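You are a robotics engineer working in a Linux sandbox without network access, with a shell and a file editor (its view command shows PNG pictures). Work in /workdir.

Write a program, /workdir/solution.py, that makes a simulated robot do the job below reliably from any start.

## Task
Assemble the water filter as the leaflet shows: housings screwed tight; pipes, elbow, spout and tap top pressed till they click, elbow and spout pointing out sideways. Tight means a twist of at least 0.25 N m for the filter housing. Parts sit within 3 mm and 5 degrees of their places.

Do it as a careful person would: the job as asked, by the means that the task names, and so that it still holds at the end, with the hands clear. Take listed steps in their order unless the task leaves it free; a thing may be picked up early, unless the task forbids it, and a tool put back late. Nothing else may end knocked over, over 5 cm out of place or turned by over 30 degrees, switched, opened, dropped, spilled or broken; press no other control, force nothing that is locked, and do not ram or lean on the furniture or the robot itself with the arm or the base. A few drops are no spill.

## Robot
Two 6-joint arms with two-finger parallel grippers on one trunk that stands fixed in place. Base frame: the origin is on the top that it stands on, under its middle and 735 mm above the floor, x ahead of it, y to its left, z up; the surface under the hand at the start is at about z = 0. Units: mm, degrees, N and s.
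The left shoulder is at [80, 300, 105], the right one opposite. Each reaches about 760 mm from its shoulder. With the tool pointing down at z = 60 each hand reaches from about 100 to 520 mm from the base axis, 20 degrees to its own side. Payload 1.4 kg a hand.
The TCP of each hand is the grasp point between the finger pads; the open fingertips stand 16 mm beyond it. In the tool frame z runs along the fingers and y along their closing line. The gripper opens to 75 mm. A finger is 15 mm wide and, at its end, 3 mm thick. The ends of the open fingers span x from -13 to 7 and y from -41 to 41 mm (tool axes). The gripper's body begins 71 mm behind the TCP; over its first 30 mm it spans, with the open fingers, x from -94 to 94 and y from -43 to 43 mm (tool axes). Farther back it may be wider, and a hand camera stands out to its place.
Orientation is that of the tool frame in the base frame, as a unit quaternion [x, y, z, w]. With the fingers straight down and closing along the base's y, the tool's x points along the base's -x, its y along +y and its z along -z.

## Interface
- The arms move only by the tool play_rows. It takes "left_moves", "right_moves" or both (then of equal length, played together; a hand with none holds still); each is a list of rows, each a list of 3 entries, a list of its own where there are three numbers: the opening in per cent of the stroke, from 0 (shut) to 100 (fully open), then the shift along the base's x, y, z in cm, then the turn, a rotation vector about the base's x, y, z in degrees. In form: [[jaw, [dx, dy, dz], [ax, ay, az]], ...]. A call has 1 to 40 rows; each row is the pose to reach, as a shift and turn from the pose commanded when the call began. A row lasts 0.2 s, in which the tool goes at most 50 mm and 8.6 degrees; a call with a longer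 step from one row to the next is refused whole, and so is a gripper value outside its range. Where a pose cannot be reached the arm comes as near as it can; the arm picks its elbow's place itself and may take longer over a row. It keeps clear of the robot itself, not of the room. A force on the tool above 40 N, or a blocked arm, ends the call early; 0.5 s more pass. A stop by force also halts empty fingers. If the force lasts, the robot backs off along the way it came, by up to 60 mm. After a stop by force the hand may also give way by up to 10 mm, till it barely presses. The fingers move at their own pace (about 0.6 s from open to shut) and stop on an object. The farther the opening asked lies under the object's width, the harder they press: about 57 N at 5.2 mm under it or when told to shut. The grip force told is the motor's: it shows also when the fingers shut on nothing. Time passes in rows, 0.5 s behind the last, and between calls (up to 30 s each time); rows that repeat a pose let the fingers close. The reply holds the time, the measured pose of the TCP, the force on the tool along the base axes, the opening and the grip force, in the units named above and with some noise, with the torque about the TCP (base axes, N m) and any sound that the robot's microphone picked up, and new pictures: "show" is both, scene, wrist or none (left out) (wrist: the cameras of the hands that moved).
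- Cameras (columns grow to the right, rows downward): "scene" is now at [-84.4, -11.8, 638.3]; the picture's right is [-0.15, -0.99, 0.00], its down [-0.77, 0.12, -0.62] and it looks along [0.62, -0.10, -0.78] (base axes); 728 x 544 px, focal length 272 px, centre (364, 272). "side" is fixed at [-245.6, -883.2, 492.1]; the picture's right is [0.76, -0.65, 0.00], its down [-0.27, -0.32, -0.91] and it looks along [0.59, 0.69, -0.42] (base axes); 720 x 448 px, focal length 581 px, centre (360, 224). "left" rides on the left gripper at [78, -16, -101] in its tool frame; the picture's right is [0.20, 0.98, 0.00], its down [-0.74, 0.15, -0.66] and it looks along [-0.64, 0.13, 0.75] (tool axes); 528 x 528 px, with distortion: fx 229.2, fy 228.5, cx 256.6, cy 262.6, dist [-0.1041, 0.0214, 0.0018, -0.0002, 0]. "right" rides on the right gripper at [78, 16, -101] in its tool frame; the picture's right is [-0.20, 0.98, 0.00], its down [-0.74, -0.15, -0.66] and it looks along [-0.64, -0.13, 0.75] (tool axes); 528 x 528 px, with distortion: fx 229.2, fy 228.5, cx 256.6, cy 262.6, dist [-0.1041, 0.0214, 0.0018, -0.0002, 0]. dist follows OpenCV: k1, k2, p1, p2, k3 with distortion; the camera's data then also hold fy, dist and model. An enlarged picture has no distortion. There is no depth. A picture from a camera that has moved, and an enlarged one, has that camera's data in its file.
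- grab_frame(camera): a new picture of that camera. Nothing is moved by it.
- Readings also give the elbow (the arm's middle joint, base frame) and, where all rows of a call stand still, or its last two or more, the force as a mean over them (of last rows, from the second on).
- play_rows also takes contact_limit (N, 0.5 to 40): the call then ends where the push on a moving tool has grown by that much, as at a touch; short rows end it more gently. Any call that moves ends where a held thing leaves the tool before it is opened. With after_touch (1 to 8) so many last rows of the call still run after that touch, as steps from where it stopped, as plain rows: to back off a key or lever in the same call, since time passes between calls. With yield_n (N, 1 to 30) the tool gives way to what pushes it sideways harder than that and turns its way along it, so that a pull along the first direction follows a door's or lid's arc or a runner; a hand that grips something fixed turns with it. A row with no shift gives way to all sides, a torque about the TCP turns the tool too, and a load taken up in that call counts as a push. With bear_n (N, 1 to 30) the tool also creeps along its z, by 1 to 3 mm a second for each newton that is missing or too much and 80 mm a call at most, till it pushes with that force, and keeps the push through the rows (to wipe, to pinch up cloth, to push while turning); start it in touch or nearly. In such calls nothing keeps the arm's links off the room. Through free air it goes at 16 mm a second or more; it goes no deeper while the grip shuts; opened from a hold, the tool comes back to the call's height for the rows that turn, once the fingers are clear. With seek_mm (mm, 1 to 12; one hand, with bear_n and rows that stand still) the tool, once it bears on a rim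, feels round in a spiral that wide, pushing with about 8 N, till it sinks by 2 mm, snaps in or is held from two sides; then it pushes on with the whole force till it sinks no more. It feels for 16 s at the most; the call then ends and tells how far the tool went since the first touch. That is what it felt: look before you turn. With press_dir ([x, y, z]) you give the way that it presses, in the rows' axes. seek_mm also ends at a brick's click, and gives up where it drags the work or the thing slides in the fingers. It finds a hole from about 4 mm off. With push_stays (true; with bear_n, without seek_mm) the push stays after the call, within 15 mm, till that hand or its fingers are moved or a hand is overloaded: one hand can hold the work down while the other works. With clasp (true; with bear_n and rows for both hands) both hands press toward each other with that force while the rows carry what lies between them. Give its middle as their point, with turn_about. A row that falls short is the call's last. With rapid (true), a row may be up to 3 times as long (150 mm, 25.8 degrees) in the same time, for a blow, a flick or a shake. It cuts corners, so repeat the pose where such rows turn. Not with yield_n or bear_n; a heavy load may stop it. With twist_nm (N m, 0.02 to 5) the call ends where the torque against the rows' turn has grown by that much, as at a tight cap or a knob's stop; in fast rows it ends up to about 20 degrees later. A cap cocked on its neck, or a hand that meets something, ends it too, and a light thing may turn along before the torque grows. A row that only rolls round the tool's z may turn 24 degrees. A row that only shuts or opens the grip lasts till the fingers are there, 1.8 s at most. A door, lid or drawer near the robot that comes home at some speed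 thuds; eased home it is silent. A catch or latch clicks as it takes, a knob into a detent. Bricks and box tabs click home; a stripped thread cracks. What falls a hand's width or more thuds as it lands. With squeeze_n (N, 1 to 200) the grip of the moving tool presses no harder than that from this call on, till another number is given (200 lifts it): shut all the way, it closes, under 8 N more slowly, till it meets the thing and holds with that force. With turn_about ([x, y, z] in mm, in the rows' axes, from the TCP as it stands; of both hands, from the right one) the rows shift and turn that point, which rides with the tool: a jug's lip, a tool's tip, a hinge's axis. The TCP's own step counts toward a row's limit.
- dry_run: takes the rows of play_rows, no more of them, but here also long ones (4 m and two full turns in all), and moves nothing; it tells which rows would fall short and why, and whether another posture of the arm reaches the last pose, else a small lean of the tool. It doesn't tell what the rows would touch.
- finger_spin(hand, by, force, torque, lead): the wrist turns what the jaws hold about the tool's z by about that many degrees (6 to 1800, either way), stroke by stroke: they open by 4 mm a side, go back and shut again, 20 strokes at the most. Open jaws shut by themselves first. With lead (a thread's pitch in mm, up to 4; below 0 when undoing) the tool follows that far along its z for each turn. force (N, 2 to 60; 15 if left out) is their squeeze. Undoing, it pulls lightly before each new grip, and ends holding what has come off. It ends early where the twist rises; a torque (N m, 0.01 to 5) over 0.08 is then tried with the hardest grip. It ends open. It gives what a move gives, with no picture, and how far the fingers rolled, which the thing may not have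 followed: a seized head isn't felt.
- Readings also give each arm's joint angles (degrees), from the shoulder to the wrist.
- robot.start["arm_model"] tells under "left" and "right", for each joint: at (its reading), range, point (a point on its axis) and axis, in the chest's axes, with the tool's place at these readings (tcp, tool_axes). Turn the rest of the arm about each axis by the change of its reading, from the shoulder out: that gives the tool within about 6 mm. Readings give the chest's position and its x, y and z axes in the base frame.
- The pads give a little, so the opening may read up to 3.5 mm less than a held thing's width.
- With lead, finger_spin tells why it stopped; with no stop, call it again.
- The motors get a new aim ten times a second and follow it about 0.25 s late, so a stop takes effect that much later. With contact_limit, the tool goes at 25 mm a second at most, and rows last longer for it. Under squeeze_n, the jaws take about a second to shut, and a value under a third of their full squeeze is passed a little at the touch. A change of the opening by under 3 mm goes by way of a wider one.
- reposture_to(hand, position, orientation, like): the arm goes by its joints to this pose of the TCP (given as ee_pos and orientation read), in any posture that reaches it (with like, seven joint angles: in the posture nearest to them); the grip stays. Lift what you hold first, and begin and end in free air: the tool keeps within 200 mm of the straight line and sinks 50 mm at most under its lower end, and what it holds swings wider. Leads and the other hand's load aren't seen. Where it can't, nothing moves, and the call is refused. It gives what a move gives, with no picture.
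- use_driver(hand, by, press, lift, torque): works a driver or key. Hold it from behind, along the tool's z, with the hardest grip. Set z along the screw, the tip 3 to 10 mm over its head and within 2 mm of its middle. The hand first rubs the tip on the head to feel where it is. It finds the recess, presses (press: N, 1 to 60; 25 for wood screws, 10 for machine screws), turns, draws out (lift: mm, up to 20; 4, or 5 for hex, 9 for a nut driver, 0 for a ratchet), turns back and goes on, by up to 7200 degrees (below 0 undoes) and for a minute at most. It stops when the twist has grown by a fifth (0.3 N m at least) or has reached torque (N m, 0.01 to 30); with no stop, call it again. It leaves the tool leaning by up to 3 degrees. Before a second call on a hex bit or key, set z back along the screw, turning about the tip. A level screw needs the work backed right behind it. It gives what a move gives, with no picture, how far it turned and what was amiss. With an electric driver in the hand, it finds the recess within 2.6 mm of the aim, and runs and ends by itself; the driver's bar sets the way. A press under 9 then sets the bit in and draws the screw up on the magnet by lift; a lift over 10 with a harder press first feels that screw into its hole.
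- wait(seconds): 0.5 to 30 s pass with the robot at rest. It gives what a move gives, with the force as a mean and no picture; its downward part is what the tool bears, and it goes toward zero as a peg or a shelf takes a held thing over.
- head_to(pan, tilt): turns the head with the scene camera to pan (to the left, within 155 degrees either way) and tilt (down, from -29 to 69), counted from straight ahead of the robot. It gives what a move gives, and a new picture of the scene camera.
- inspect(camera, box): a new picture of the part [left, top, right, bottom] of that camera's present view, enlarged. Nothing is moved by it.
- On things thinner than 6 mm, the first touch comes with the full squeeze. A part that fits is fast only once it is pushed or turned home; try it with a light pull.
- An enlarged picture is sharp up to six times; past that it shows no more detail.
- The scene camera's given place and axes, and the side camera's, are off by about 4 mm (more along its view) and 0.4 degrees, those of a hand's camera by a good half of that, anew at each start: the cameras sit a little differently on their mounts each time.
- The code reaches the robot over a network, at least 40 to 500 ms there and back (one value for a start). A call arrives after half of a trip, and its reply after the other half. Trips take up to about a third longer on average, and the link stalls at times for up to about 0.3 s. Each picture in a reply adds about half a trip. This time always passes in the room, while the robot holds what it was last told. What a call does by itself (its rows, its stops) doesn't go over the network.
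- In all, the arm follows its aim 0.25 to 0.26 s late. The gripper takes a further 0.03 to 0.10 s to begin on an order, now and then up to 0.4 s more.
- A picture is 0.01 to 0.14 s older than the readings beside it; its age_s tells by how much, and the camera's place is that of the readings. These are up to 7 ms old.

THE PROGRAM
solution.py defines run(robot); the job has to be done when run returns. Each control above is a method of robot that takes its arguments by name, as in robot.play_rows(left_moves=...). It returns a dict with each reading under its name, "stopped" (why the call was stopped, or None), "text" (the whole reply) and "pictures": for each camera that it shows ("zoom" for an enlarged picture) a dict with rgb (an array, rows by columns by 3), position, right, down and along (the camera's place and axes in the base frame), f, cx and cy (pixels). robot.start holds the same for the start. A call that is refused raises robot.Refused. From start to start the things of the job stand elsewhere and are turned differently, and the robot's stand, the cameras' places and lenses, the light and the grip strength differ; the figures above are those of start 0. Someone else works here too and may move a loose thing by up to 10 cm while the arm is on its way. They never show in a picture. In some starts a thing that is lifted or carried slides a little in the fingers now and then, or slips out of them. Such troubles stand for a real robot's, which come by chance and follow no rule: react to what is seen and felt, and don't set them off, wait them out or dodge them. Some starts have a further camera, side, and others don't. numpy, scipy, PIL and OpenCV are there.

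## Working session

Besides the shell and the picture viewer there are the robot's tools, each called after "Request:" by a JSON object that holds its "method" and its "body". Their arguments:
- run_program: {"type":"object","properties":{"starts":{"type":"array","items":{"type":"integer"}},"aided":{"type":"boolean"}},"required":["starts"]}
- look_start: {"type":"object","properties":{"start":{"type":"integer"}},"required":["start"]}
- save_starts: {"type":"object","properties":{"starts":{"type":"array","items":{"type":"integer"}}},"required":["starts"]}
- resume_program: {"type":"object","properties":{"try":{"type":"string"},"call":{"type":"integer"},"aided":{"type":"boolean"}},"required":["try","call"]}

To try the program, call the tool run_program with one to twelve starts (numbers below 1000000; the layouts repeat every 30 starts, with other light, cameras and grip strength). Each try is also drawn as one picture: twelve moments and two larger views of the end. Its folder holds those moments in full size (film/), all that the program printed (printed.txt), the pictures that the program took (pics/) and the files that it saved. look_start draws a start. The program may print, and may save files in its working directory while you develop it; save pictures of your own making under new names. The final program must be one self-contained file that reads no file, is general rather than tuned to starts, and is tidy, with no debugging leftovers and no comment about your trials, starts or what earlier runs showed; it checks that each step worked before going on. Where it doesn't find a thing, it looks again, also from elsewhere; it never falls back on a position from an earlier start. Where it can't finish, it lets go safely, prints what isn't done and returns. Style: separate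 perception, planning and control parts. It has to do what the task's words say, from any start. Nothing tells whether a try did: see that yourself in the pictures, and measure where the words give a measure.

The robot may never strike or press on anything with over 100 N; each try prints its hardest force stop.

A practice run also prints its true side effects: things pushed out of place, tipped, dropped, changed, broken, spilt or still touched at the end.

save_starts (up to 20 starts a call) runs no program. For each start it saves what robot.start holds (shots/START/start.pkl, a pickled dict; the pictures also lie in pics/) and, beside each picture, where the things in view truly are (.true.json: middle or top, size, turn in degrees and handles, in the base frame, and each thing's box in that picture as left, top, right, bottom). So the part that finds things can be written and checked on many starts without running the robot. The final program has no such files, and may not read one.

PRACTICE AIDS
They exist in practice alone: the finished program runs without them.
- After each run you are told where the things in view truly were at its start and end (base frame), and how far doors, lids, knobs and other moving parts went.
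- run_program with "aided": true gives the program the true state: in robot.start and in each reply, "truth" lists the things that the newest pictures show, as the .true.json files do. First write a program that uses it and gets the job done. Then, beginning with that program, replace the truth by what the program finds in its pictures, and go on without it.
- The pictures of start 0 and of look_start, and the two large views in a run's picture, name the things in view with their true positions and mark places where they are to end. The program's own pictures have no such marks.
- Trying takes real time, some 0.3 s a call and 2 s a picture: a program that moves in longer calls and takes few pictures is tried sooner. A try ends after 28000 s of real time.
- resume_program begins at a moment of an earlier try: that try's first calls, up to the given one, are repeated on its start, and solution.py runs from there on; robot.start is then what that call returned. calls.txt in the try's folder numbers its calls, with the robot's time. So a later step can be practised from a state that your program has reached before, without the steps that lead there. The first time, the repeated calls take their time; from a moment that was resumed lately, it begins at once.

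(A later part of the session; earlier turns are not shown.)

```bash
cd /workdir; sed -n 260,480p src/s60_grasps.py; cat src/s65_paths.py
```

```text
def seating_cost(hand, kind, tools, place):
    """Seating is easier where the camera looks down on the place, but past a long part, and the hand pushes straight."""
    camera, axis = apply(tools, CAMERA_AT[hand]) - place[:3, 3], place[:3, 2]
    blind = ramp(unit(camera) @ axis, 0.55, 0.1) + 1.5 * ramp(norm(np.cross(camera, axis)), 65.0, 25.0) * (kind.shape.reach > 45.0)
    return 3.0 * blind + (1.0 + tools[:, :3, 2] @ axis) * (3.0 if kind.finish == "click" else 1.0)


def overhang_cost(hand, kind, grasps, slack):
    """Fingertips that reach down beside a pin would land on the rim of its hole."""
    tips = apply(grasps.T, hand_points(hand, grasps.width)[:, FINGERTIPS])[..., 2] - HAND[FINGERTIPS, 3]
    room = tips.min(1) + kind.leeway - kind.entry
    return np.where(room > 1.0 - 0.7 * slack, 1.5 * ramp(room, 4.0, 1.0), NEVER) * kind.pinned


class Leg:
    """One carry: a hand takes the part by a grasp and leaves it at a station."""

    def __init__(self, grasp, take, leave, cost, final):
        self.hand, self.cost, self.final = leave.around.hand, cost, final
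        self.T, self.width, self.back = leave.grasps.T[grasp], leave.grasps.width[grasp], leave.grasps.back[grasp]
        k = leave.best_for(grasp)
        self.target, self.rise, self.seated = leave.part_pose(k), leave.rise, leave.seated
        if take is not None:
            self.source, self.lift = take.part_pose(take.best_for(grasp)), take.rise


class Router:
    """Finds the cheapest route for a part: straight to its place, or by way of stops at which it is taken anew.
    Without a place, any stop is the goal. holding: (hand, grasp, width, back) if the part is in a hand."""

    def __init__(self, world, arms, part, place, holding=None, ignoring=(), favour=None, slack=0.0):
        self.world, self.part, self.kind, self.place = world, part, part.kind, place
        self.around = {hand: Surroundings(world, arms, hand, [part, *ignoring], slack) for hand in HANDS}
        self.grasps = {hand: grasps_of(part.kind, hand) for hand in HANDS}
        self.first, self.last, self.stops, self.start = {}, {}, [], {}
        if holding:
            self.grasps[holding[0]] = self.grasps[holding[0]].plus(*holding[1:])
        for hand, grasps in self.grasps.items():
            self.start[hand] = np.full(len(grasps), NEVER, np.float32)
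            if holding:
                self.start[hand][-1] = 0.0 if hand == holding[0] else NEVER
            else:
                self.first[hand] = self.first_options(hand, favour)
            if place is not None:
                self.last[hand] = self.seat_options(hand, place)

    def first_options(self, hand, favour):
        """favour: (hand, joints) from which the part has already been looked at."""
        kind, grasps, T = self.kind, self.grasps[hand], self.part.T
        poses, ids = every_way(kind, grasps)
        likely = (T[2, :3] @ (poses[:, :3, :3] @ grasps.T[ids, :3, 2:3]))[:, 0] < 0.3
        socketed = self.world.base_solids()[0].distance(T[None, :3, 3])[0] < 12.0 and T[2, 2] > 0.9
        options = Options(self.around[hand].eased(1.0, 0.0), kind, grasps, T, poses[likely], ids[likely], seated=socketed,
                          rise=max(LIFT, socketed * kind.hover) * EZ)
        if favour:
            options.cost += 2.5 * (ramp(np.abs(options.q - favour[1]).max(1), 0.15, 0.7) if hand == favour[0] else 1.0)
        return options

    def seat_options(self, hand, place):
        kind, grasps, around = self.kind, self.grasps[hand], self.around[hand]
        poses, ids = every_way(kind, grasps)
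        extra = seating_cost(hand, kind, place @ poses @ grasps.T[ids], place) + overhang_cost(hand, kind, grasps, around.slack[0])[ids]
        return Options(around, kind, grasps, place, poses, ids, extra, kind.hover * place[:3, 2], True, kind.leeway)

    def add_stops(self):
        """A stop is (options for leaving, options for taking), each for both hands."""
        kind, spots = self.kind, free_spots(self.world, self.kind, [self.part] * (self.place is not None))
        arounds = [self.around, {hand: around.eased(0.0, -4.0) for hand, around in self.around.items()}]
        for rest in resting_poses(kind):
            ways = [{hand: floor_ways(kind, hand, self.grasps[hand], rest, leaving) for hand in HANDS} for leaving in (1, 0)]
            yaws = [0.0] if kind.is_round and abs(rest[2, 2]) > 0.9 else np.arange(12) * 30 * DEG
            for spot, yaw in itertools.product(spots, yaws):
                station = pose(position=spot) @ turn(2, yaw)
                self.stops.append([{hand: Options(around[hand], kind, self.grasps[hand], station, *way[hand])
                                    for hand in HANDS} for way, around in zip(ways, arounds)])
        for socket in SPARE_SOCKETS.get(kind, []) if self.place is not None else []:
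            for yaw in np.arange(12) * 30 * DEG:
                options = {hand: self.seat_options(hand, self.world.base @ socket @ turn(2, yaw)) for hand in HANDS}
                self.stops.append([options, options])

    def search(self, rounds):
        """The first leg of the cheapest route, checking only what the cheapest routes so far rely on."""
        tables = {(way, hand): np.array([stop[way][hand].by_grasp() for stop in self.stops]).reshape(-1, len(grasps))
                  for way in (0, 1) for hand, grasps in self.grasps.items()}
        for _ in range(rounds):
            legs, cost = self.cheapest(tables)
            if cost >= NEVER:
                return None
            sound = True
            for hand, grasp, take, leave, before, after in legs:
                for (options, stop), way, rest in ((take, 1, after), (leave, 0, before)):
                    if options is not None and not options.checked[options.best_for(grasp)]:
                        options.check(rest)
                        sound = False
                        if stop is not None:
                            tables[way, hand][stop] = options.by_grasp()
                            tables[1 - way, hand][stop] = self.stops[stop][1 - way][hand].by_grasp()
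            if sound:
                _, grasp, take, leave, _, _ = legs[0]
                return Leg(grasp, take[0], leave[0], cost, leave[1] is None)
        return None

    def cheapest(self, tables):
        """Dynamic programming backward from the place, over up to three stops."""
        last = {hand: self.last[hand].by_grasp() if self.last else np.full(len(self.grasps[hand]), NEVER) for hand in HANDS}
        holding, lying = [last], []
        for _ in range(3 if self.stops else 0):
            takes = [(tables[1, hand] + self.grasps[hand].cost + holding[-1][hand]).min(1) for hand in HANDS]
            lying.append(REGRASP + np.min(takes, 0) * bool(self.last))
            holding.append({hand: np.minimum(last[hand], (tables[0, hand] + lying[-1][:, None]).min(0)) for hand in HANDS})
        takes = {hand: (self.first[hand].by_grasp() if self.first else self.start[hand]) + self.grasps[hand].cost for hand in HANDS}
        source, legs, cost = {hand: (self.first.get(hand), None) for hand in HANDS}, [], None
        while True:
            ahead = holding.pop()
            hand = min(HANDS, key=lambda h: (takes[h] + ahead[h]).min())
            grasp = int((takes[hand] + ahead[hand]).argmin())
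            cost = float(takes[hand][grasp] + ahead[hand][grasp]) if cost is None else cost
            after = ahead[hand] + self.grasps[hand].cost
            if cost >= NEVER or last[hand][grasp] <= ahead[hand][grasp]:
                return legs + [(hand, grasp, source[hand], (self.last.get(hand), None), takes[hand], after)], cost
            stop = int((tables[0, hand][:, grasp] + lying.pop()).argmin())
            legs.append((hand, grasp, source[hand], (self.stops[stop][0][hand], stop), takes[hand], after))
            if not self.last:
                return legs, cost
            takes = {h: tables[1, h][stop] + self.grasps[h].cost for h in HANDS}
            source = {h: (self.stops[stop][1][h], stop) for h in HANDS}

    def can_take(self):
        """Whether any grasp reaches the part where it lies."""
        for hand, options in self.first.items():
            while not options.checked.all() and not (options.cost[options.checked] < NEVER).any():
                options.check(self.grasps[hand].cost, 250)
        return any((options.cost[options.checked] < NEVER).any() for options in self.first.values())

    def set_down_anyhow(self, hand):
        """A leg that lets the held part go as low over a free spot as it can, in whatever attitude."""
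        kind, grasps, steps = self.kind, self.grasps[hand], np.arange(12) * 30 * DEG
        tools = turn(2, steps)[:, None, None] @ turn(1, math.pi - steps[:6] / 2)[:, None] @ turn(2, steps)
        poses = set_on_floor(kind, tools.reshape(-1, 4, 4) @ inverse(grasps.T[-1]))
        poses[:, :2, 3] -= apply(poses, kind.shape.middle)[:, :2]
        poses[:, 2, 3] += 2.0 + np.maximum(4.0 - floor_gaps(hand, poses @ grasps.T[-1], np.full(len(poses), grasps.width[-1])), 0.0)
        falls, legs = 0.2 * apply(poses, kind.shape.middle)[:, 2], []
        for spot in free_spots(self.world, kind, []):
            options = Options(self.around[hand], kind, grasps, pose(position=spot), poses, np.full(len(poses), -1), falls)
            options.check(np.zeros(len(grasps)), len(poses))
            if (options.cost < NEVER).any():
                legs.append(Leg(-1, None, options, options.cost.min(), False))
        return min(legs, key=lambda leg: leg.cost, default=None)

    def best(self):
        if self.first and not self.can_take():
            return None
        direct = self.search(120) if self.last else None
        if direct is not None and direct.cost < REGRASP + 6.0:
            return direct
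        self.add_stops()
        return self.search(250) or direct


class Stroke:
    """The best way to turn a housing clockwise in one grip: the hand, and its poses in the housing's frame."""

    STEP = 7.5 * DEG

    def __init__(self, world, arms, part):
        self.cost, count = NEVER, round(2 * math.pi / self.STEP)
        spins = turn(2, -np.arange(count) * self.STEP)
        for hand in HANDS:
            around, grasps = Surroundings(world, arms, hand, [part]), grasps_of(part.kind, hand)
            grasps = grasps.subset((grasps.T[:, 2, 2] < -0.2) & (grasps.T[:, 2, 3] > 80.0))
            for T, width, back in zip(grasps.T, grasps.width, grasps.back):
                tools = part.T @ spins @ T
                q, margin = around.arm.solve(tools)
                free, shunned = margin > 4.0 * DEG, around.shunned_cost(tools)
                if free.any():
                    gaps = np.minimum(around.hand_gaps(tools[free], FULL_OPENING), around.arm_gaps(q[free]) - 5.0)
                    free[free] = gaps > 0.5
                for first, length in runs(free & (np.abs(np.roll(q, -1, 0) - q).max(1) < 3.0 * self.STEP), 22):
                    some = (first + np.arange(length)) % count
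                    cost = 40.0 / length + 2.0 * (1.0 + T[2, 2]) + np.mean(reach_cost(margin[some])) + shunned[some].max()
                    ways_out = tools[some[[0, length // 2, -1]]] @ shift(z=-back)
                    if (cost < self.cost and around.arm.solve(ways_out[0])[1] > 0.5 * DEG
                            and around.hand_gaps(ways_out, FULL_OPENING).min() > 0.0):
                        self.hand, self.cost, self.width, self.back = hand, cost, width, back
                        self.T, self.angle = spins[first] @ T, (length - 1) * self.STEP


def recentred(frame, start, end):
    """A frame shifted most of the way toward the upright axis about which the tool has turned."""
    move = inverse(frame) @ end @ inverse(start) @ frame
    turning = np.eye(2) - move[:2, :2]
    centre = np.linalg.solve(turning.T @ turning + 0.8 * np.eye(2), turning.T @ apply(move, 100.0 * EZ)[:2])
    return frame @ shift(*np.clip(centre, -4.0, 4.0))


def runs(mask, longest):
    """The stretches of a cyclic mask, as first index and length, cut to a longest length."""
    twice = np.r_[mask, mask, False]
    lengths = [min(longest, int(twice[first:].argmin())) for first in range(len(mask))]
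    return [(first, length) for first, length in enumerate(lengths) if length > 3]


def blockers(world, arms, part, place):
    """The loose parts, nearest first, without which a part would have a route."""
    spots = [part.middle] + ([] if place is None else [place[:3, 3]])
    distance = lambda other: min(other.solid().distance(np.array(spots)))
    near = sorted((other for other in world.loose() if other is not part and distance(other) < 220.0), key=distance)
    if not near or Router(world, arms, part, place, ignoring=near).best() is None:
        return
    for other in near[::-1]:
        fewer = [kept for kept in near if kept is not other]
        if fewer and Router(world, arms, part, place, ignoring=fewer).best() is not None:
            near = fewer
    yield from near
from s60_grasps import *  #DEV

# ======================================================================================
# PLANNING, PATHS: moves through free air, and postures from which the hand's camera sees well.
# ======================================================================================

CRUISING_HEIGHT = 150.0


class Pathfinder:
    """Paths for one arm. load: points (tool frame) of what it carries."""

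    def __init__(self, around, opening, load, random):
        self.around, self.arm, self.random = around, around.arm, random
        self.points = np.r_[hand_points(around.hand, opening), load]
        self.radii = np.r_[HAND[:, 3] + HAND[:, 5], np.ones(len(load))]

    def room(self, q):
        """For postures: the room round the arm, the hand and its load, and the height of their lowest point."""
        tools = self.arm.tool(q)
        points = apply(tools, self.points)
        gaps = np.minimum(self.around.all.gaps(points, self.radii).min(-1), self.around.arm_gaps(q))
        solved, margin = self.arm.solve(tools)
        steady = (margin > -1.5 * DEG) & (np.abs(solved - q).max(-1) < 1e-3)
        return np.where(steady, gaps, -NEVER), (points[..., 2] - self.radii).min(-1)

    def edge_cost(self, a, b, least):
        """Seconds for a straight move of the joints, more where it passes close to things or sweeps low."""
        if not np.abs(a - b).max():
            return 0.0
        rough = apply(self.arm.tool(np.linspace(a, b, 5)), self.points[::9])
        length = norm(np.diff(rough, axis=0)).sum(0).max()
        q = np.linspace(a, b, 3 + int(length / 14))
        gaps, lowest = self.room(q)
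        if gaps.min() < least:
            return NEVER
        sweep = norm(np.diff(self.arm.tool(q)[:, :2, 3], axis=0))
        low = ramp(lowest[1:], CRUISING_HEIGHT, CRUISING_HEIGHT - 60.0) @ sweep
        return 0.4 + max(length / 230.0, np.abs(a - b).max() / 0.7) + low / 90.0 + length / 12.0 * np.mean(ramp(gaps, 22.0, 0.0) ** 2)

    def path(self, start, goal):
        """Joint waypoints after the start, or None. Both ends may first be raised by the shoulder."""
        least = min(2.0, self.room(np.array([start, goal]))[0].min() - 1.0)
        direct = self.edge_cost(start, goal, least)
        if direct < 1.0 + max(np.abs(start - goal).max() / 0.6, norm(difference(*self.arm.tool(np.array([start, goal])))[:3]) / 180):
            return [goal]
        raises = np.array([(0, 0), (-6, 0), (-14, 0), (-24, 0), (-16, 10), (-34, 14)]) @ np.eye(6)[1:3] * DEG
        ups, downs = ([(self.edge_cost(end, end + r, least), end + r) for r in raises] for end in (start, goal))
        ups, downs = ([entry for entry in side if entry[0] < NEVER] for side in (ups, downs))
        best = (direct, [goal])
        for (up, a), (down, b) in sorted(itertools.product(ups, downs), key=lambda pair: pair[0][0] + pair[1][0]):
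            if up + down + np.abs(a - b).max() / 0.7 < best[0]:
                best = min(best, (up + self.edge_cost(a, b, least) + down, [a, b, goal]), key=lambda entry: entry[0])
        for _ in range(60 if best[0] >= NEVER and ups and downs else 0):
            (up, a), (down, b) = (side[self.random.integers(len(side))] for side in (ups, downs))
            via = (a + b + PARKED * self.random.uniform(0, 1)) / 2 + self.random.normal(size=6) * 0.3
            via = via.clip(JOINT_LOW + 0.1, JOINT_HIGH - 0.1)
            cost = up + down + self.edge_cost(a, via, least)
            if cost < best[0]:
                best = min(best, (cost + self.edge_cost(via, b, least), [a, via, b, goal]), key=lambda entry: entry[0])
        return best[1] if best[0] < NEVER else None

    def viewpoints(self, point, distances, screens, lowest=35.0):
        """Free postures from which the camera has a point in plain view, and the camera's places."""
        count, random, hand = 2500, self.random, self.around.hand
        height, heading = np.arcsin(random.uniform(math.sin(lowest * DEG), 1.0, count)), random.uniform(0, 2 * math.pi, count)
        away = np.c_[np.cos(height) * np.cos(heading), np.cos(height) * np.sin(heading), np.sin(height)]
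        eyes = point + away * random.uniform(*distances, (count, 1))
        sight = frame_along(unit((-0.3, -0.004 * CAMERA_SIDE[hand], 1.0)))
        facing = turn(2, heading) @ turn(1, -math.pi / 2 - height) @ turn(2, random.uniform(0, 2 * math.pi, count))
        tools = pose(facing[:, :3, :3] @ sight.T, eyes) @ pose(position=-CAMERA_AT[hand])
        q, margin = self.arm.solve(tools)
        some = np.nonzero(margin > 7 * DEG)[0][:150]
        some = some[self.room(q[some])[0] > 20.0]
        some = [k for k in some if not any(screen.hide(point[None] + 30.0 * away[k], eyes[k])[0] for screen in screens)]
        return q[some], eyes[some]


class Survey:
    """Which spots of the table still need a look from a hand. Those hidden from the head count most;
    a thorough survey takes in all the others too."""

    def __init__(self, world, head, thorough):
        x, y = np.meshgrid(np.arange(60.0, 680.0, 22.0), world.board[1, 3] + np.arange(-605.0, 606.0, 22.0))
        cells = np.stack([x.ravel(), y.ravel(), np.zeros(x.size)], 1)
        cells[:, 2] = np.where(world.over_base(cells), world.base[2, 3], world.floor(cells)) + 12.0
        self.cells = cells[world.on_table(cells) & (world.obstacles().gaps(cells) > 6.0)]
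        self.world, self.on_base, self.least = world, thorough, 1.5 if thorough else 5.0
        hidden = head.hidden(self.cells, world.screens() + world.fittings)
        self.need = np.where(hidden, 1.0, 0.12 * thorough)
        self.near = norm(self.cells[:, None] - self.cells) < 110.0

    def worth_while(self):
        return (self.near @ self.need).max() > self.least

    def next_aim(self):
        around = self.near[(self.near @ self.need).argmax()]
        aim = np.average(self.cells[around], 0, self.need[around])
        self.need[around] *= 0.6
        return aim

    def best_eye(self, aim, eyes):
        around, screens = norm(self.cells - aim) < 140.0, self.world.screens() + self.world.fittings
        hidden = [np.any([screen.hide(self.cells[around], eye) for screen in screens], 0) for eye in eyes]
        return np.argmin(np.array(hidden) @ self.need[around])

    def seen(self, view):
        clear = view.inside(view.project(self.cells), 30) & ~view.hidden(self.cells, self.world.screens() + self.world.fittings)
        self.need[clear] *= 0.1
```

```bash
cd /workdir; cat src/s80_eyes.py
```

```text
from s70_arm import *  #DEV

# ======================================================================================
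# PERCEPTION AT WORK: takes the pictures and keeps the world and the calibration up to date.
# ======================================================================================

# How far a part may lie from where it is thought to be in the fingers: along and about the tool's axes.
KNOWN_GRIP = ((0.6, 0.3, 0.6), (0.7, 1.5, 0.7))
FRESH_GRIP = ((2.0, 1.5, 2.0), (2.5, 4.0, 2.5))
SLIPPED_GRIP = ((5.0, 1.5, 5.0), (5.0, 8.0, 5.0))


def nudged_onto_edges(view, shape, T, screens, span):
    """A pose shifted across the line of sight, by up to span millimetres, to where its outline fits best."""
    middle = apply(T, shape.middle)
    while view.pixel_size(middle) < span / 22:
        view = view.halved()
    size = view.pixel_size(middle)
    steps = np.arange(-int(span / size) - 1, int(span / size) + 2)
    shifts = np.array(list(itertools.product(steps, steps)))
    scores = Outline(view, shape, T, screens).search(shifts, view.edge_maps(2)) - 0.05 * (norm(shifts) * size / span) ** 2
    turning = view.T[:3, :3] @ np.cross(EZ, np.r_[shifts[scores.argmax()] / view.f, 0.0])
    return small_moves(np.r_[0, 0, 0, turning / DEG], view.eye) @ T


def slipped_poses(view, kind, frame, grip):
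    """The likeliest poses of a part that has swung or slid between the pads."""
    view = view.halved()
    maps, shifts = view.edge_maps(2), np.array(list(itertools.product((-3, 0, 3), range(-6, 7, 3))))
    tried = []
    for swing, x, z in itertools.product(np.arange(-96, 97, 12) * DEG, (-9.0, 0.0, 9.0), (-9.0, 0.0, 9.0)):
        for spin in (0.0,) if kind.is_round else (-25 * DEG, 0.0, 25 * DEG):
            T = frame @ shift(x, 0.0, z + 8.0) @ turn(1, swing) @ shift(z=-8.0) @ grip @ turn(2, spin)
            outline = Outline(view, kind.shape, T, (), 7.0)
            tried.append((outline.search(shifts, maps).max() * min(1.0, outline.share / 0.4), T))
    tried.sort(key=lambda entry: -entry[0])
    return [nudged_onto_edges(view, kind.shape, T, (), 5.0) for _, T in tried[:4]]


class Eyes:
    def __init__(self, robot, arms, calibration):
        self.robot, self.arms, self.calibration = robot, arms, calibration
        self.world, self.white, self.head, self.correction = None, np.ones(3), None, np.eye(4)
        self.lenses = {hand: View(robot.start["pictures"][hand]) for hand in HANDS}
        self.lens_mounts = {hand: inverse(pose_from_reading(robot.start, hand)) @ self.lenses[hand].told for hand in HANDS}

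    def arm_screens(self, hands=HANDS):
        return [arm_solid(hand, self.arms[hand].q) for hand in hands]

    def scene_view(self, picture):
        view = View(picture, self.white)
        view.T, view.screens = self.correction @ view.told, self.arm_screens()
        return view

    def scene_zoom(self, corners):
        pixels = self.head.project(corners)
        low, high = pixels.min(0).clip(0, self.head.size - 40), pixels.max(0).clip(40, self.head.size)
        return self.scene_view(self.robot.inspect(camera="scene", box=[int(v) for v in (*low, *high)])["pictures"]["zoom"])

    def scene_tiles(self, board):
        """Enlarged views that cover the table."""
        tile = np.array(list(itertools.product((-150, 150), (-185, 185), (0, 50))))
        return [self.scene_zoom(tile + (board[0, 3] + x, board[1, 3] + y, 0)) for y in (470, 157, -157, -470) for x in (-125, 130)]

    def first_survey(self, tilt):
        """Turns the head to the board for good, and measures the board; returns views of the table."""
        board = rough_board(View(self.robot.head_to(pan=0.0, tilt=tilt)["pictures"]["scene"]))
        picture = self.robot.head_to(pan=math.degrees(math.atan2(board[1, 3], 640.0)), tilt=tilt)["pictures"]["scene"]
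        self.white = white_balance(View(picture), board)
        self.head = self.scene_view(picture)
        tiles = self.scene_tiles(board)
        board, self.correction = measure_board(tiles, board)
        for view in tiles + [self.head]:
            view.T = self.correction @ view.told
        self.world = World(board)
        return tiles

    def survey(self, tiles=None, on_base=False):
        """Looks the whole table over: finds the base, drops the parts that have gone, adds those that are missing."""
        world = self.world
        if tiles is None:
            self.head = self.scene_view(self.robot.grab_frame(camera="scene")["pictures"]["scene"])
            tiles = self.scene_tiles(world.board)
        if world.base is None or quality([Outline(v, BASE, world.base, world.screens(base=False)) for v in tiles], 3.0)[0] < 0.4:
            base = find_base(self.head, tiles, world)
            if base is None:
                raise Trouble("the base is not to be seen")
            world.set_base(base)
            self.calibration.loosen_base(2.0, 0.4)
        for part in world.loose():
            views = best_views(tiles, part.middle, part.kind.shape.reach, 1)
            screens = world.screens([part])
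            if views and Outline(views[0], part.kind.shape, part.T, screens).share > 0.5:
                T = nudged_onto_edges(views[0], part.kind.shape, part.T, screens, 4.0)
                if quality([Outline(views[0], part.kind.shape, T, screens)], 2.0)[0] < FAINT * part.kind.sure:
                    world.parts.remove(part)
        Finder(tiles, world).add_missing()
        if on_base:
            Finder(tiles, world, on_base).add_missing((world.base[:3, 3], 200.0))
        log("   tiles", [show("survey", v, [Outline(v, p.kind.shape, p.T, world.screens([p]), 6) for p in world.standing()]) for v in tiles][0])  #DEV
        log("survey", [f"{p.kind.name[:4]}{p.middle.round().astype(int).tolist()}{getattr(p, 'share', 0):.2f}".replace(" ", "") for p in world.loose()], "missing", [k.name for k in missing_parts(world)])  #DEV

    def wrist_view(self, arm, point=None, radius=0.0):
        """A picture from the hand: all of it, or enlarged round a point."""
        hand, lens = arm.hand, self.lenses[arm.hand]
        if point is None:
            reply = self.robot.grab_frame(camera=hand)
        else:
            lens.T = arm.camera_frame @ self.lens_mounts[hand]
            half = np.clip(radius / lens.pixel_size(point), 70.0, lens.size.min() / 2 - 1)
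            centre = lens.project(point).clip(half, lens.size - half)
            reply = self.robot.inspect(camera=hand, box=[int(v) for v in (*(centre - half), *(centre + half))])
        if hand + "_ee_pos" in reply:
            arm.note(reply)
        view = View(reply["pictures"][hand if point is None else "zoom"], self.white)
        self.calibration.move_on(hand, arm.q)
        self.place(view, arm)
        return view

    def place(self, view, arm):
        self.calibration.place_view(view, arm.hand, arm.posture)
        tool = arm.tool
        view.screens = [finger.moved(tool) for finger in finger_screens(round(arm.width))] + self.arm_screens([other(arm.hand)])

    def sight(self, arm, view, shape, T, screens, own_spread=None, start=None, least=0.35):
        """Fits a thing that is expected at T, and learns from it. Returns its pose, or None if it does not fit."""
        centred = pose(position=shape.middle)
        expected = T @ centred
        slopes, firmness = self.calibration.expect(arm.hand, arm.posture, expected[:3, 3], own_spread)
        doubt = math.sqrt(np.linalg.eigvalsh(np.linalg.inv(firmness)[:3, :3]).max())
        if start is None:
            start = nudged_onto_edges(view, shape, T, screens, np.clip(3.0 * doubt, 5.0, 45.0))
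        outlines_at = lambda M: [Outline(view, shape, M @ inverse(centred), screens)]
        widths = (8.0, 5.0, 3.0, 2.0, 1.3, 1.0) if doubt > 4.0 else (4.0, 2.5, 1.5, 1.0)
        seen, gained = fit_pose(start @ centred, outlines_at, expected, firmness, widths)
        share, surprise = quality(outlines_at(seen))[0], difference(seen, expected)
        log("   sight", share, "chi", round(surprise @ firmness @ surprise), surprise[:3], surprise[3:] / DEG, show(f"sight {share:.2f}", view, outlines_at(seen)))  #DEV
        if share < least or surprise @ firmness @ surprise > 60.0:
            return None
        before = view.T
        base_step = self.calibration.learn(slopes, firmness, surprise, gained)
        self.world.set_base(nudged(self.world.base @ pose(position=BASE.middle), base_step) @ pose(position=-BASE.middle))
        self.place(view, arm)
        return view.T @ inverse(before) @ seen @ inverse(centred)

    def sight_base(self, arm, view, more_screens=()):
        """Returns whether the base is seen, be it some way off where it was, as far as it is in view at all."""
        screens = self.world.screens(base=False) + list(more_screens)
        if Outline(view, BASE, self.world.base, screens).lengths().sum() < 60.0:
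            return True
        if self.sight(arm, view, BASE, self.world.base, screens) is not None:
            return True
        covariance = self.calibration.covariance.copy()
        self.calibration.loosen_base((10.0, 10.0, 1.0), (0.5, 0.5, 3.0))
        if self.sight(arm, view, BASE, self.world.base, screens, least=0.5) is not None:
            return True
        self.calibration.covariance = covariance
        return False

    def sight_socketed(self, arm, part):
        """Finds how a part is turned that stands loose in a socket. Returns whether it is there."""
        world, view = self.world, self.wrist_view(arm, part.middle, part.kind.shape.reach + 55.0)
        local = inverse(world.base) @ world.socket_under(part)
        if not self.sight_base(arm, view):
            return False
        part.T = world.base @ local
        share, T = max((self.sight_near(view, part, (0.8, 0.8, 1.2), (2.5, 2.5, 25.0), part.T @ turn(2, angle * DEG))
                        for angle in (0, -20, 20)), key=lambda fit: fit[0])
        log("   socketed", share, difference(T, part.T)[:3], difference(T, part.T)[3:] / DEG, show(f"socketed {share:.2f}", view, [Outline(view, part.kind.shape, T, world.screens([part]))]))  #DEV
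        if share > 0.5 * part.kind.sure:
            part.T, part.doubtful = world.settled(Part(part.kind, T)), False
        return share > 0.5 * part.kind.sure

    def sight_part(self, arm, part):
        """Looks at a loose part from close by. Returns whether it is there; its pose is then known to the hand."""
        kind, world = part.kind, self.world
        if world.socket_under(part) is not None and self.sight_socketed(arm, part):
            return True
        view = self.wrist_view(arm, part.middle, 1.15 * kind.shape.reach + 24.0)
        small, screens = coarsened(view, 0.42), world.screens([part])
        near = (apply(part.T, search_shape(kind).middle), 22.0)
        fits = Finder([small], world, world.over_base(part.middle)).candidates(kind, 2, near, [part])
        start = nudged_onto_edges(small, kind.shape, part.T, screens, 12.0)
        T, share, evidence = fit_resting(small, kind, start, world.obstacles([part]), screens, 8.0, ((5.0, 3.0), (2.0, 1.0)))
        log("   look", "prior", share, evidence, [f[1:] for f in fits])  #DEV
        fits = [(T, share, evidence + 0.15 * abs(evidence) + 2.0)] * bool(share > FAINT * kind.sure) + fits
        if not fits:
            log("   not there", show("not there", view, [Outline(view, kind.shape, part.T, screens)]))  #DEV
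            return False
        T = level_if_it_fits(small, kind, max(fits, key=lambda fit: fit[2]), world.obstacles([part]), screens)[0]
        T = min((T @ same for same in kind.equals(SPINS * 3)), key=lambda C: norm(difference(C, part.T)[3:]))
        lowest = apply(T, kind.corners)[apply(T, kind.corners)[:, 2].argmin()]
        sunk = 0.7 if abs(lowest[2] - world.floor(lowest)) < 1.0 else 2.5
        tilt = 0.7 if sunk < 1.0 and kind.apart(kind.levelled(T), T)[1] < 1.0 * DEG else 5.0
        log("   tilt", tilt, kind.apart(kind.levelled(T), T)[1] / DEG)  #DEV
        T = self.sight(arm, view, kind.shape, T, screens, spread((8.0, 8.0, sunk), (tilt, tilt, 5.0)), T, FAINT * kind.sure * 0.8)
        if T is not None:
            log("   part moved", apply(T, kind.shape.middle) - part.middle, kind.apart(T, part.T)[1] / DEG)  #DEV
            part.T, part.doubtful = T, False
        return T is not None

    def sight_held(self, arm, view, kind, grip, looseness):
        """Fits the part in the fingers. grip: its pose in the camera's frame as last known.
        Returns the new one (the same while other things hide the part), or None if the part is not there."""
        shape, frame, screens = kind.shape, arm.camera_frame, self.world.screens()
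        pivot, T = inverse(grip) @ shift(z=8.0), frame @ grip
        outlines_at = lambda M: [Outline(view, shape, M @ inverse(pivot), screens)]
        if outlines_at(T @ pivot)[0].share < 0.4 * Outline(view, shape, T).share:
            return grip

        def fitted(start, expected, looseness, handicap):
            firmness = information(*looseness, frame[:3, :3])
            M = fit_pose(start @ pivot, outlines_at, expected @ pivot, firmness, (6.0, 4.0, 2.5, 1.5, 1.0))[0]
            return quality(outlines_at(M))[0] - handicap, M @ inverse(pivot)

        fits = [fitted(start, T, looseness, 0.0) for start in (T, nudged_onto_edges(view, shape, T, (), 3.0 * max(looseness[0])))]
        if max(share for share, _ in fits) < 0.85 * kind.sure:
            fits += [fitted(start, T, SLIPPED_GRIP, 0.06) for start in (T, nudged_onto_edges(view, shape, T, (), 8.0))]
        if max(share for share, _ in fits) < 0.75 * kind.sure:
            fits += [fitted(start, start, SLIPPED_GRIP, 0.12) for start in slipped_poses(view, kind, frame, grip)]
        if len(fits) > 2: log("   slipped?", [f[0] for f in fits])  #DEV
        share, seen = max(fits, key=lambda fit: fit[0])
        d = difference(inverse(frame) @ seen @ pivot, grip @ pivot); log("   held", share, d[:3], d[3:] / DEG, show(f"held {share:.2f}", view, [Outline(view, shape, seen, screens)]))  #DEV
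        return inverse(frame) @ seen if share > 0.55 * kind.sure else None

    def sight_near(self, view, part, shift_mm, turn_deg, start=None, screens=()):
        """Fits a part close to where it is thought to be. Returns the share of its outline seen, and its pose."""
        shape, screens = part.kind.shape, self.world.screens([part]) + list(screens)
        centred = pose(position=shape.middle)
        outlines_at = lambda M: [Outline(view, shape, M @ inverse(centred), screens)]
        M = fit_pose((part.T if start is None else start) @ centred, outlines_at, part.T @ centred,
                     information(shift_mm, turn_deg), (5.0, 3.0, 2.0, 1.3, 1.0))[0]
        return quality(outlines_at(M))[0], M @ inverse(centred)

    def sits_well(self, arm, part):
        """Whether a part that has been let go is seen in its place, and the pose in which it is seen best, if any."""
        kind = part.kind
        view = self.wrist_view(arm, part.middle, max(kind.shape.reach + 15.0, 75.0))
        self.sight_base(arm, view)
        home_share, home = self.sight_near(view, part, (0.8, 0.8, 0.6), (0.6, 0.6, 1.5))
        share, seen = max((self.sight_near(view, part, 4.0, 4.0, lifted(part.T, rise * EZ)) for rise in (0.0, 4.0, 9.0, kind.entry)),
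                          key=lambda fit: fit[0])
        zs, zT = self.sight_near(view, part, (0.3, 0.3, 4.0), (0.3, 0.3, 3.0), seen)  #DEV
        off = lambda T: np.r_[self.world.base[:3, :3].T @ (apply(T, kind.shape.middle) - part.middle), kind.apart(T, part.T)[1] / DEG]  #DEV
        log("  SITS", kind.name[:5], home_share, off(home), "free", share, off(seen), "z", zs, off(zT)[2:], show("home", view, [Outline(view, kind.shape, home, self.world.screens([part]))]))  #DEV
        distance, angle = kind.apart(home, part.T)
        well = home_share > max(0.6 * kind.sure, share - 0.08) and distance < 2.8 and angle < 4.0 * DEG
        return well, seen if share > FAINT * kind.sure else None
```

```bash
cd /workdir; cat src/s70_arm.py; cat src/devlog.py; cat exp/sl.sh exp/why.py exp/why2.py exp/ck.py
```

```text
from s65_paths import *  #DEV
from devlog import log, show, now, checkpoint, restore, Tap  #DEV

# ======================================================================================
# CONTROL, ONE ARM: rows for the robot, with the joints' friction and sag allowed for.
# ======================================================================================

JOINT_STIFFNESS = np.array([80.0, 80.0, 80.0, 10.0, 10.0, 10.0])
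FRICTION_BAND = np.array([0.35, 0.62, 0.75, 0.5, 0.5, 0.42]) * DEG


class Trouble(Exception):
    """A step did not go as planned."""


class Stopped(Trouble):
    """The robot ended a move early."""


def row_load(a, b):
    """The share of a row's longest step that lies between two tool poses."""
    step = difference(a, b)
    return max(norm(step[:3]) / 47.0, norm(step[3:]) / (8.1 * DEG))


class Arm:
    """q is what the joints read, aim what their motors were last told; both follow the robot's replies."""

    def __init__(self, robot, hand, calibration):
        self.robot, self.hand, self.calibration = robot, hand, calibration
        self.opening, self.heard = FULL_OPENING, []
        self.note(robot.start)
        self.aim, self.signs, self.in_step = self.q, np.ones(6), True
        # For each joint, the aim leads the reading by sag + sign * band; both are learnt on the way.
        self.play_model = np.c_[np.zeros(6), FRICTION_BAND]
        self.play_spread = np.tile(np.diag([0.3 * DEG, 0.15 * DEG]) ** 2, (6, 1, 1))
        self.learnt_at = self.q

    def note(self, reply):
        self.q = solve_joints(self.hand, pose_from_reading(reply, self.hand))[0]
        self.width = reply[self.hand + "_width"]
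        self.heard += re.findall(r"[a-z]+", str(reply.get("heard", "")))
        self.reply = reply  #DEV

    @property
    def posture(self):
        return self.q, (self.aim - self.q) / DEG

    @property
    def tool(self):
        return self.calibration.tool(self.hand, self.posture)

    @property
    def camera_frame(self):
        return self.tool @ self.calibration.mount(self.hand)

    def kinematics(self):
        return self.calibration.kinematics(self.hand)

    def lead(self, signs):
        return self.play_model[:, 0] + signs * self.play_model[:, 1]

    def joints_for(self, tool, signs=0.0):
        return self.calibration.joints_for(self.hand, tool, self.lead(signs) / DEG)

    def synchronise(self, q=None):
        """Makes the commanded pose known again by commanding it outright, or else does so after the next move."""
        self.aim = self.q if q is None else q
        T = forward(self.hand, self.aim)
        try:
            self.note(self.robot.reposture_to(hand=self.hand, position=T[:3, 3].tolist(),
                                              orientation=Rotation.from_matrix(T[:3, :3]).as_quat().tolist()))
            self.in_step = True
        except self.robot.Refused:
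            self.in_step = False

    def play(self, aims, opening=None, **options):
        """Plays joint aims as rows, with further rows put in where a step is too long."""
        self.opening = self.opening if opening is None else float(np.clip(opening, 0.0, FULL_OPENING))
        rows = [self.aim]
        for aim in np.clip(aims, JOINT_LOW - 1.3 * DEG, JOINT_HIGH + 1.3 * DEG):
            count = math.ceil(row_load(forward(self.hand, rows[-1]), forward(self.hand, aim)) * 1.02) or 1
            rows += list(np.linspace(rows[-1], aim, count + 1)[1:])
        rows = rows[1:]
        while rows:
            steps = [difference(T, forward(self.hand, self.aim)) for T in forward(self.hand, np.array(rows[:40]))]
            steps = list(itertools.takewhile(lambda step: norm(step[3:]) < 160 * DEG, steps))
            moves = [[100.0 * self.opening / FULL_OPENING, (s[:3] / 10).tolist(), (s[3:] / DEG).tolist()] for s in steps]
            reply = self.robot.play_rows(**{self.hand + "_moves": moves}, **options)
            self.note(reply)
            self.aim, rows = rows[len(steps) - 1], rows[len(steps):]
            if reply["stopped"]:
                self.synchronise()
                raise Stopped(f"the {self.hand} arm was stopped: {reply['stopped']}")
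            if "out of reach" in reply["text"]:
                self.synchronise()
                raise Trouble(f"the {self.hand} arm fell short of a pose")

    def travel(self, waypoints, opening=None):
        """Straight moves of the joints through free air, eased at every corner."""
        corners = [self.aim] + [q for q, before in zip(waypoints, [self.q] + list(waypoints)) if np.abs(q - before).max() > 1e-4]
        if len(corners) < 2:
            return
        last = corners[-1] - (corners[-2] if len(corners) > 2 else self.q)
        self.signs = np.where(np.abs(last) > 0.3 * DEG, np.sign(last), self.signs)
        corners[-1] = corners[-1] + self.lead(self.signs * ramp(np.abs(last), 0.1 * DEG, 0.5 * DEG))
        aims = []
        for a, b in zip(corners, corners[1:]):
            poses = forward(self.hand, np.linspace(a, b, 13))
            loads = np.cumsum([0.0] + [max(row_load(*pair), np.abs(b - a).max() / (144 * DEG), 1e-6) for pair in zip(poses, poses[1:])])
            count = math.ceil(loads[-1] + 1.3)
            speeds = np.minimum(1.0, np.minimum(0.5 + 0.5 * np.arange(count), 0.25 + 0.45 * np.arange(count)[::-1]))
            shares = np.interp(np.cumsum(speeds) / speeds.sum() * loads[-1], loads, np.linspace(0.0, 1.0, 13))
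            aims += list(a + shares[:, None] * (b - a))
        self.play(aims, opening)
        if not self.in_step:
            self.synchronise(self.aim)

    def slide(self, goal, speed=60.0, opening=None):
        """Moves the tool on a straight line to a true pose."""
        start = self.tool
        count = max(2, math.ceil(row_load(start, goal) * 235.0 / speed))
        line = np.array([self.joints_for(between(start, goal, share)) for share in np.arange(count + 1) / count])
        travel = line[-1] - line[0]
        moving = np.abs(travel) > 0.25 * DEG
        self.signs = np.where(moving, np.sign(travel), self.signs)
        line = line[1:] + self.joints_for(goal, self.signs) - line[-1]
        self.play(line + np.where(moving, self.lead(self.signs), self.aim - self.q), opening)

    def glide(self, goal, run_up, free=True):
        """Comes exactly to a true pose from the one that lies off it by the vector run_up. Every joint ends by
        moving one way, against its friction, whose lead is known. free: nothing is in the way, so that the
        error tells about the joints. Returns what is left of the error."""
        travel = self.joints_for(goal) - self.joints_for(lifted(goal, run_up))
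        signs = np.where(np.abs(travel) > 0.15 * DEG, np.sign(travel), self.signs)
        end = self.joints_for(goal, signs)
        spare = signs * np.maximum(0.45 * DEG - signs * travel, 0.0)
        start = end - travel - spare
        behind = signs * (start - self.q) > -0.1 * DEG
        aims = [start + self.lead(np.where(behind, signs, -signs))] * (1 if behind.all() else 3)
        left = np.linspace(1.0, 0.0, 6 + int(norm(run_up) / 9))[1:, None]
        line = np.array([self.joints_for(lifted(goal, run_up * share ** 1.6), signs) for share in left[:, 0]])
        self.play(aims + list(line - spare * left ** 2.5 + self.lead(signs)))
        self.signs = signs
        miss = difference(self.tool, goal)
        log("   glide", miss[:3], "dq", (self.q - end) * signs / DEG)  #DEV
        if free and np.abs(self.q - end).max() < 1.0 * DEG:
            self.learn_play()
        return miss

    def home_in(self, goal, run_up, free):
        """Glides to just short of a pose, which teaches it the joints' sag there, and then to the pose."""
        way = unit(run_up)
        self.glide(lifted(goal, 7.0 * way), run_up - 7.0 * way)
        return self.glide(goal, 10.0 * way, free)

    def learn_play(self):
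        self.play_spread[:, 0, 0] += (0.04 * DEG) ** 2 + (0.4 * DEG * min(norm(self.q - self.learnt_at), 1.0)) ** 2
        causes = np.c_[np.ones(6), self.signs]
        pull = np.einsum("jab,jb->ja", self.play_spread, causes)
        gain = pull / (np.sum(pull * causes, 1) + (0.06 * DEG) ** 2)[:, None]
        self.play_model += gain * (self.aim - self.q - self.lead(self.signs))[:, None]
        self.play_spread -= gain[:, :, None] * pull[:, None]
        self.learnt_at = self.q

    def signs_along(self, travel):
        """Which way each joint's friction works during a motion of the joints; 0 for those that hardly move."""
        return np.clip(travel / (0.12 * np.abs(travel).max() + 1e-9), -1.0, 1.0)

    def load(self, point, signs=0.0):
        """The force (N) and torque (N m) that the motors' springs put on the work at a point."""
        effects = joint_effects(self.hand, self.q, point) * np.array([1e-3] * 3 + [1.0] * 3)[:, None]
        return np.linalg.solve(effects.T, JOINT_STIFFNESS * (self.aim - self.q - self.lead(signs)))

    def strain(self, load, point, q):
        """The lead of the aims that makes the motors put a force and a torque on a point."""
        return joint_effects(self.hand, q, point).T @ (load * (1e-3, 1e-3, 1e-3, 1.0, 1.0, 1.0)) / JOINT_STIFFNESS

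    def bear(self, load, point, step, rows=3):
        """Leans on the work with a force and a torque, and follows it by a small step if it gives way.
        Returns by how much the point shifted and turned."""
        before, travel = self.tool, np.linalg.solve(joint_effects(self.hand, self.q, point), step)
        aim = self.q + travel + self.lead(self.signs_along(travel)) + self.strain(load, point, self.q)
        self.play(np.linspace(self.aim, aim, rows + 1)[1:])
        return difference(self.tool @ inverse(before) @ pose(position=point), pose(position=point))

    def relax(self):
        """Takes the push off the work."""
        calm = self.q + self.lead(0.0)
        self.play([(self.aim + calm) / 2, calm])

    def grip(self, opening, **options):
        self.play([self.aim] * 2, opening, **options)

    def follow(self, tools, **options):
        """Moves the tool through true poses, one a row, with the friction of each joint allowed for."""
        line = np.array([self.joints_for(tool) for tool in tools])
        signs = np.array([self.signs_along(step) for step in np.gradient(line, axis=0)])
        self.signs = np.where(np.abs(signs[-1]) > 0.5, np.sign(signs[-1]), self.signs)
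        self.play([q + self.lead(s) for q, s in zip(line, signs)], **options)
        return signs[-1]
import numpy as np, cv2, time, os, pickle, resource
from PIL import Image
_F=[None,0,None]
def fmt(a):
    if isinstance(a,np.ndarray): return '['+' '.join(f'{v:.2f}' if abs(v)<10 else f'{v:.1f}' for v in a.ravel())+']'
    if isinstance(a,(float,np.floating)): return f'{a:.2f}'
    if isinstance(a,(list,tuple)): return '('+' '.join(fmt(x) for x in a)+')'
    return str(a)
def log(*a):
    if _F[0] is None: _F[0]=open('log.txt','w')
    print(*[fmt(x) for x in a],file=_F[0],flush=True)
def show(name,view,outlines):
    _F[1]+=1
    im=view.rgb.copy()
    for o in outlines:
        k=view.f[0]/o.view.f[0]
        for p,v in zip(o.pixels,o.support()):
            cv2.circle(im,tuple(np.round(((p+.5)*k-.5)*8).astype(int).tolist()),7,(0,255,0) if v>.4 else (255,0,255),-1,cv2.LINE_AA,3)
    cv2.putText(im,f'{_F[1]} {name}',(3,16),0,.55,(255,255,0),2)
    os.makedirs('dbg',exist_ok=True); Image.fromarray(im).save(f'dbg/{_F[1]:03d}.jpg',quality=85)
    return f'#{_F[1]}'
class Tap:
    def __init__(self,robot,calls=0):
        self._r=robot; self.calls=calls; self.start=robot.start; self.Refused=robot.Refused; self.time=0.; self.deadline=1e9; self.truth=None; _F[2]=self
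    def __getattr__(self,name):
        f=getattr(self._r,name)
        def call(**kw):
            if self.time>self.deadline and name=='inspect': raise TimeoutError()
            self.calls+=1
            r=f(**kw); self.time=r.get('time',self.time); self.truth=r.get('truth')
            if name not in('inspect','grab_frame','head_to'):
                extra=[l[:230] for l in r['text'].split('\n') if l.strip() and not l.startswith(('left_','right_','chest','head ','time','left joints allow','right joints allow','stops so far'))]
                if extra: log('   TEXT',self.calls,extra)
            return r
        return call
def now():
    t=_F[2]
    return f'[call {t.calls} t {t.time:.0f} cpu {time.process_time():.0f} mem {resource.getrusage(0).ru_maxrss//1024}]' if t else ''
def _named(g):
    out={}
    for k,v in g.items():
        if isinstance(v,type) and v.__module__==g['View'].__module__ or type(v).__name__ in('Kind','Shape','Block','Rods','Obstacles') or k=='PARKED': out[k]=v
    return out
def checkpoint(job,g):
    if _F[2] is None: return
    ids={id(v):k for k,v in _named(g).items()}; ids[id(_F[2])]='robot'
    class P(pickle.Pickler):
        def persistent_id(s,o): return ids.get(id(o),'none' if type(o) is dict and o is getattr(job.eyes.head,'_made',None) else None)
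    os.makedirs('ck',exist_ok=True)
    with open(f'ck/{_F[2].calls}.pkl','wb') as f: P(f).dump(job)
def restore(path,g,robot):
    names=_named(g); names['robot']=robot; names['none']={}
    class U(pickle.Unpickler):
        def persistent_load(s,k): return names[k]
    return U(open(path,'rb')).load()
#!/bin/bash
# sl.sh run_start step [pattern to drop]
awk -v k=$2 '/^STEP/{on=($2==k)} on' /workdir/runs/$1/log.txt | grep -vE "${3:-glide|tiles|   tilt}" | cut -c1-${W:-150}
from ck import *
import glob
def at(run,step):
    for l in open(f'/workdir/runs/{run}/log.txt'):
        if l.startswith(f'STEP {step} '): call=l.split('[call ')[1].split()[0]
    job=load(f'{run}/ck/{call}.pkl')
    for a in job.arms.values(): a.q=PARKED
    return job
def full(o):
    while not o.checked.all(): o.check(np.zeros(len(o.grasps)),400)
    return np.nonzero(o.cost<NEVER)[0]
def tilts(o,ok):
    if not len(ok): return ''
    t=angle_between(o.tool(ok)[:,:3,2],-EZ)/DEG
    return f'tilt {t.min():.0f}..{t.max():.0f} mincost {o.cost[ok].min():.1f}'
if __name__=='__main__':
    job=at(sys.argv[1],int(sys.argv[2])); W=job.world; kind,place=STEPS[int(sys.argv[2])]
    print('base',W.base[:3,3],math.atan2(W.base[1,0],W.base[0,0])/DEG,'place',(W.base@place)[:3,3],'yb',W.board[1,3])
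    for p in W.loose(kind):
        print('part',p.middle,'up',p.T[2,:3]); R=Router(W,job.arms,p,W.base@place); print(route(R))
        for h in HANDS:
            for n,o in (('first',R.first[h]),('last',R.last[h])):
                ok=full(o); print('  ',h,n,len(o.cost),len(ok),tilts(o,ok))
from why import *
def reasons(o,n=6):
    around=o.around; some=np.arange(len(o.ids)); tools=o.tool(some); g=o.grasps.subset(o.ids)
    rises=o.rise*np.linspace(0,1,2+int(norm(o.rise)/30))[1:,None]
    keys=np.stack([lifted(tools,o.leeway*EZ)@shift(z=-g.back*s) for s in (0,.4,1)]+[lifted(tools,r) for r in rises])
    q,m=around.solve(keys); jump=np.abs(q-q[0]).max((0,2))/DEG
    hg=np.array([around.hand_gaps(keys[k],opening_for(g.width)) for k in range(3)]+[around.hand_gaps(keys[k],g.width) for k in range(3,len(keys))])
    fr=around.arm.frames(q[[0,2,-1]]); ag=around.all.gaps(arm_points(fr),ARM[:,4]).min(-1)
    own=apply(inverse(fr[1])@fr[6],hand_points(around.hand,FULL_OPENING)[HAND_SAMPLE]); og=UPPER_ARM.gaps(own,HAND[HAND_SAMPLE,3]).min(-1)
    score=np.min([hg.min(0),ag.min(0)-5,og.min(0)-5,m[[0,2,-1]].min(0)/DEG-1.5,70-jump],0)
    for k in np.argsort(-score)[:n]:
        print(f' tilt{angle_between(tools[k,:3,2],-EZ)/DEG:.0f} back{g.back[k]:.0f} hand',hg[:,k],'arm',ag[:,k],'own',og[:,k],'m',m[[0,2,-1],k]/DEG,'q',(q[0,k]/DEG).round())
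if __name__=='__main__':
    job=at(sys.argv[1],int(sys.argv[2])); W=job.world; kind,place=STEPS[int(sys.argv[2])]
    if len(sys.argv)>3:
        W.parts=[p for p in W.parts if p.kind is not kind or p.place is not None]; W.parts.append(Part(kind,shift(*map(float,sys.argv[3:6]))))
    p=W.loose(kind)[0]; R=Router(W,job.arms,p,W.base@place); print(p.middle)
    for h in HANDS:
        if len(R.first[h].ids): print(h); reasons(R.first[h],4)
import os,sys
os.environ['OMP_NUM_THREADS']=os.environ['OPENBLAS_NUM_THREADS']='1'
sys.path.insert(0,'/workdir/src'); os.chdir('/workdir/exp')
import numpy as np, pickle
np.set_printoptions(precision=1,suppress=True,linewidth=170)
import s90_job as J
from s90_job import *
import devlog
def load(path):
    g=vars(J); names=devlog._named(g)
    names.update({k:v for k,v in g.items() if isinstance(v,type)})
    class R: Refused=RuntimeError
    names['robot']=R(); names['none']={}
    class U(pickle.Unpickler):
        def persistent_load(s,k): return names[k]
        def find_class(s,m,n): return g[n] if n in g and isinstance(g[n],type) and 'numpy' not in m and 'scipy' not in m else super().find_class(m,n)
    return U(open('/workdir/runs/'+path,'rb')).load()
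def route(R):
    leg=R.best()
    if leg is None: return 'NONE take=%s'%R.can_take()
    tables={(way,hand):np.array([stop[way][hand].by_grasp() for stop in R.stops]).reshape(-1,len(g)) for way in (0,1) for hand,g in R.grasps.items()}
    legs,cost=R.cheapest(tables); out=[f'{cost:.1f}']
    for hand,grasp,take,leave,_,_ in legs:
        d=lambda o:(lambda k:f"tilt{angle_between(o.tool(k)[:3,2],-EZ)/DEG:.0f} c{o.cost[k]:.1f} at{o.part_pose(k)[:3,3].round()} up{o.part_pose(k)[2,:3].round(1)}{'S' if o.seated else ''}")(o.best_for(grasp))
        g=R.grasps[hand]
        out.append(f"  {hand} w{g.width[grasp]:.0f} gc{g.cost[grasp]:.1f} z{g.T[grasp][:3,2].round(1)}: {d(take[0]) if take[0] is not None else ''} > {d(leave[0])}")
    return '\n'.join(out)
```

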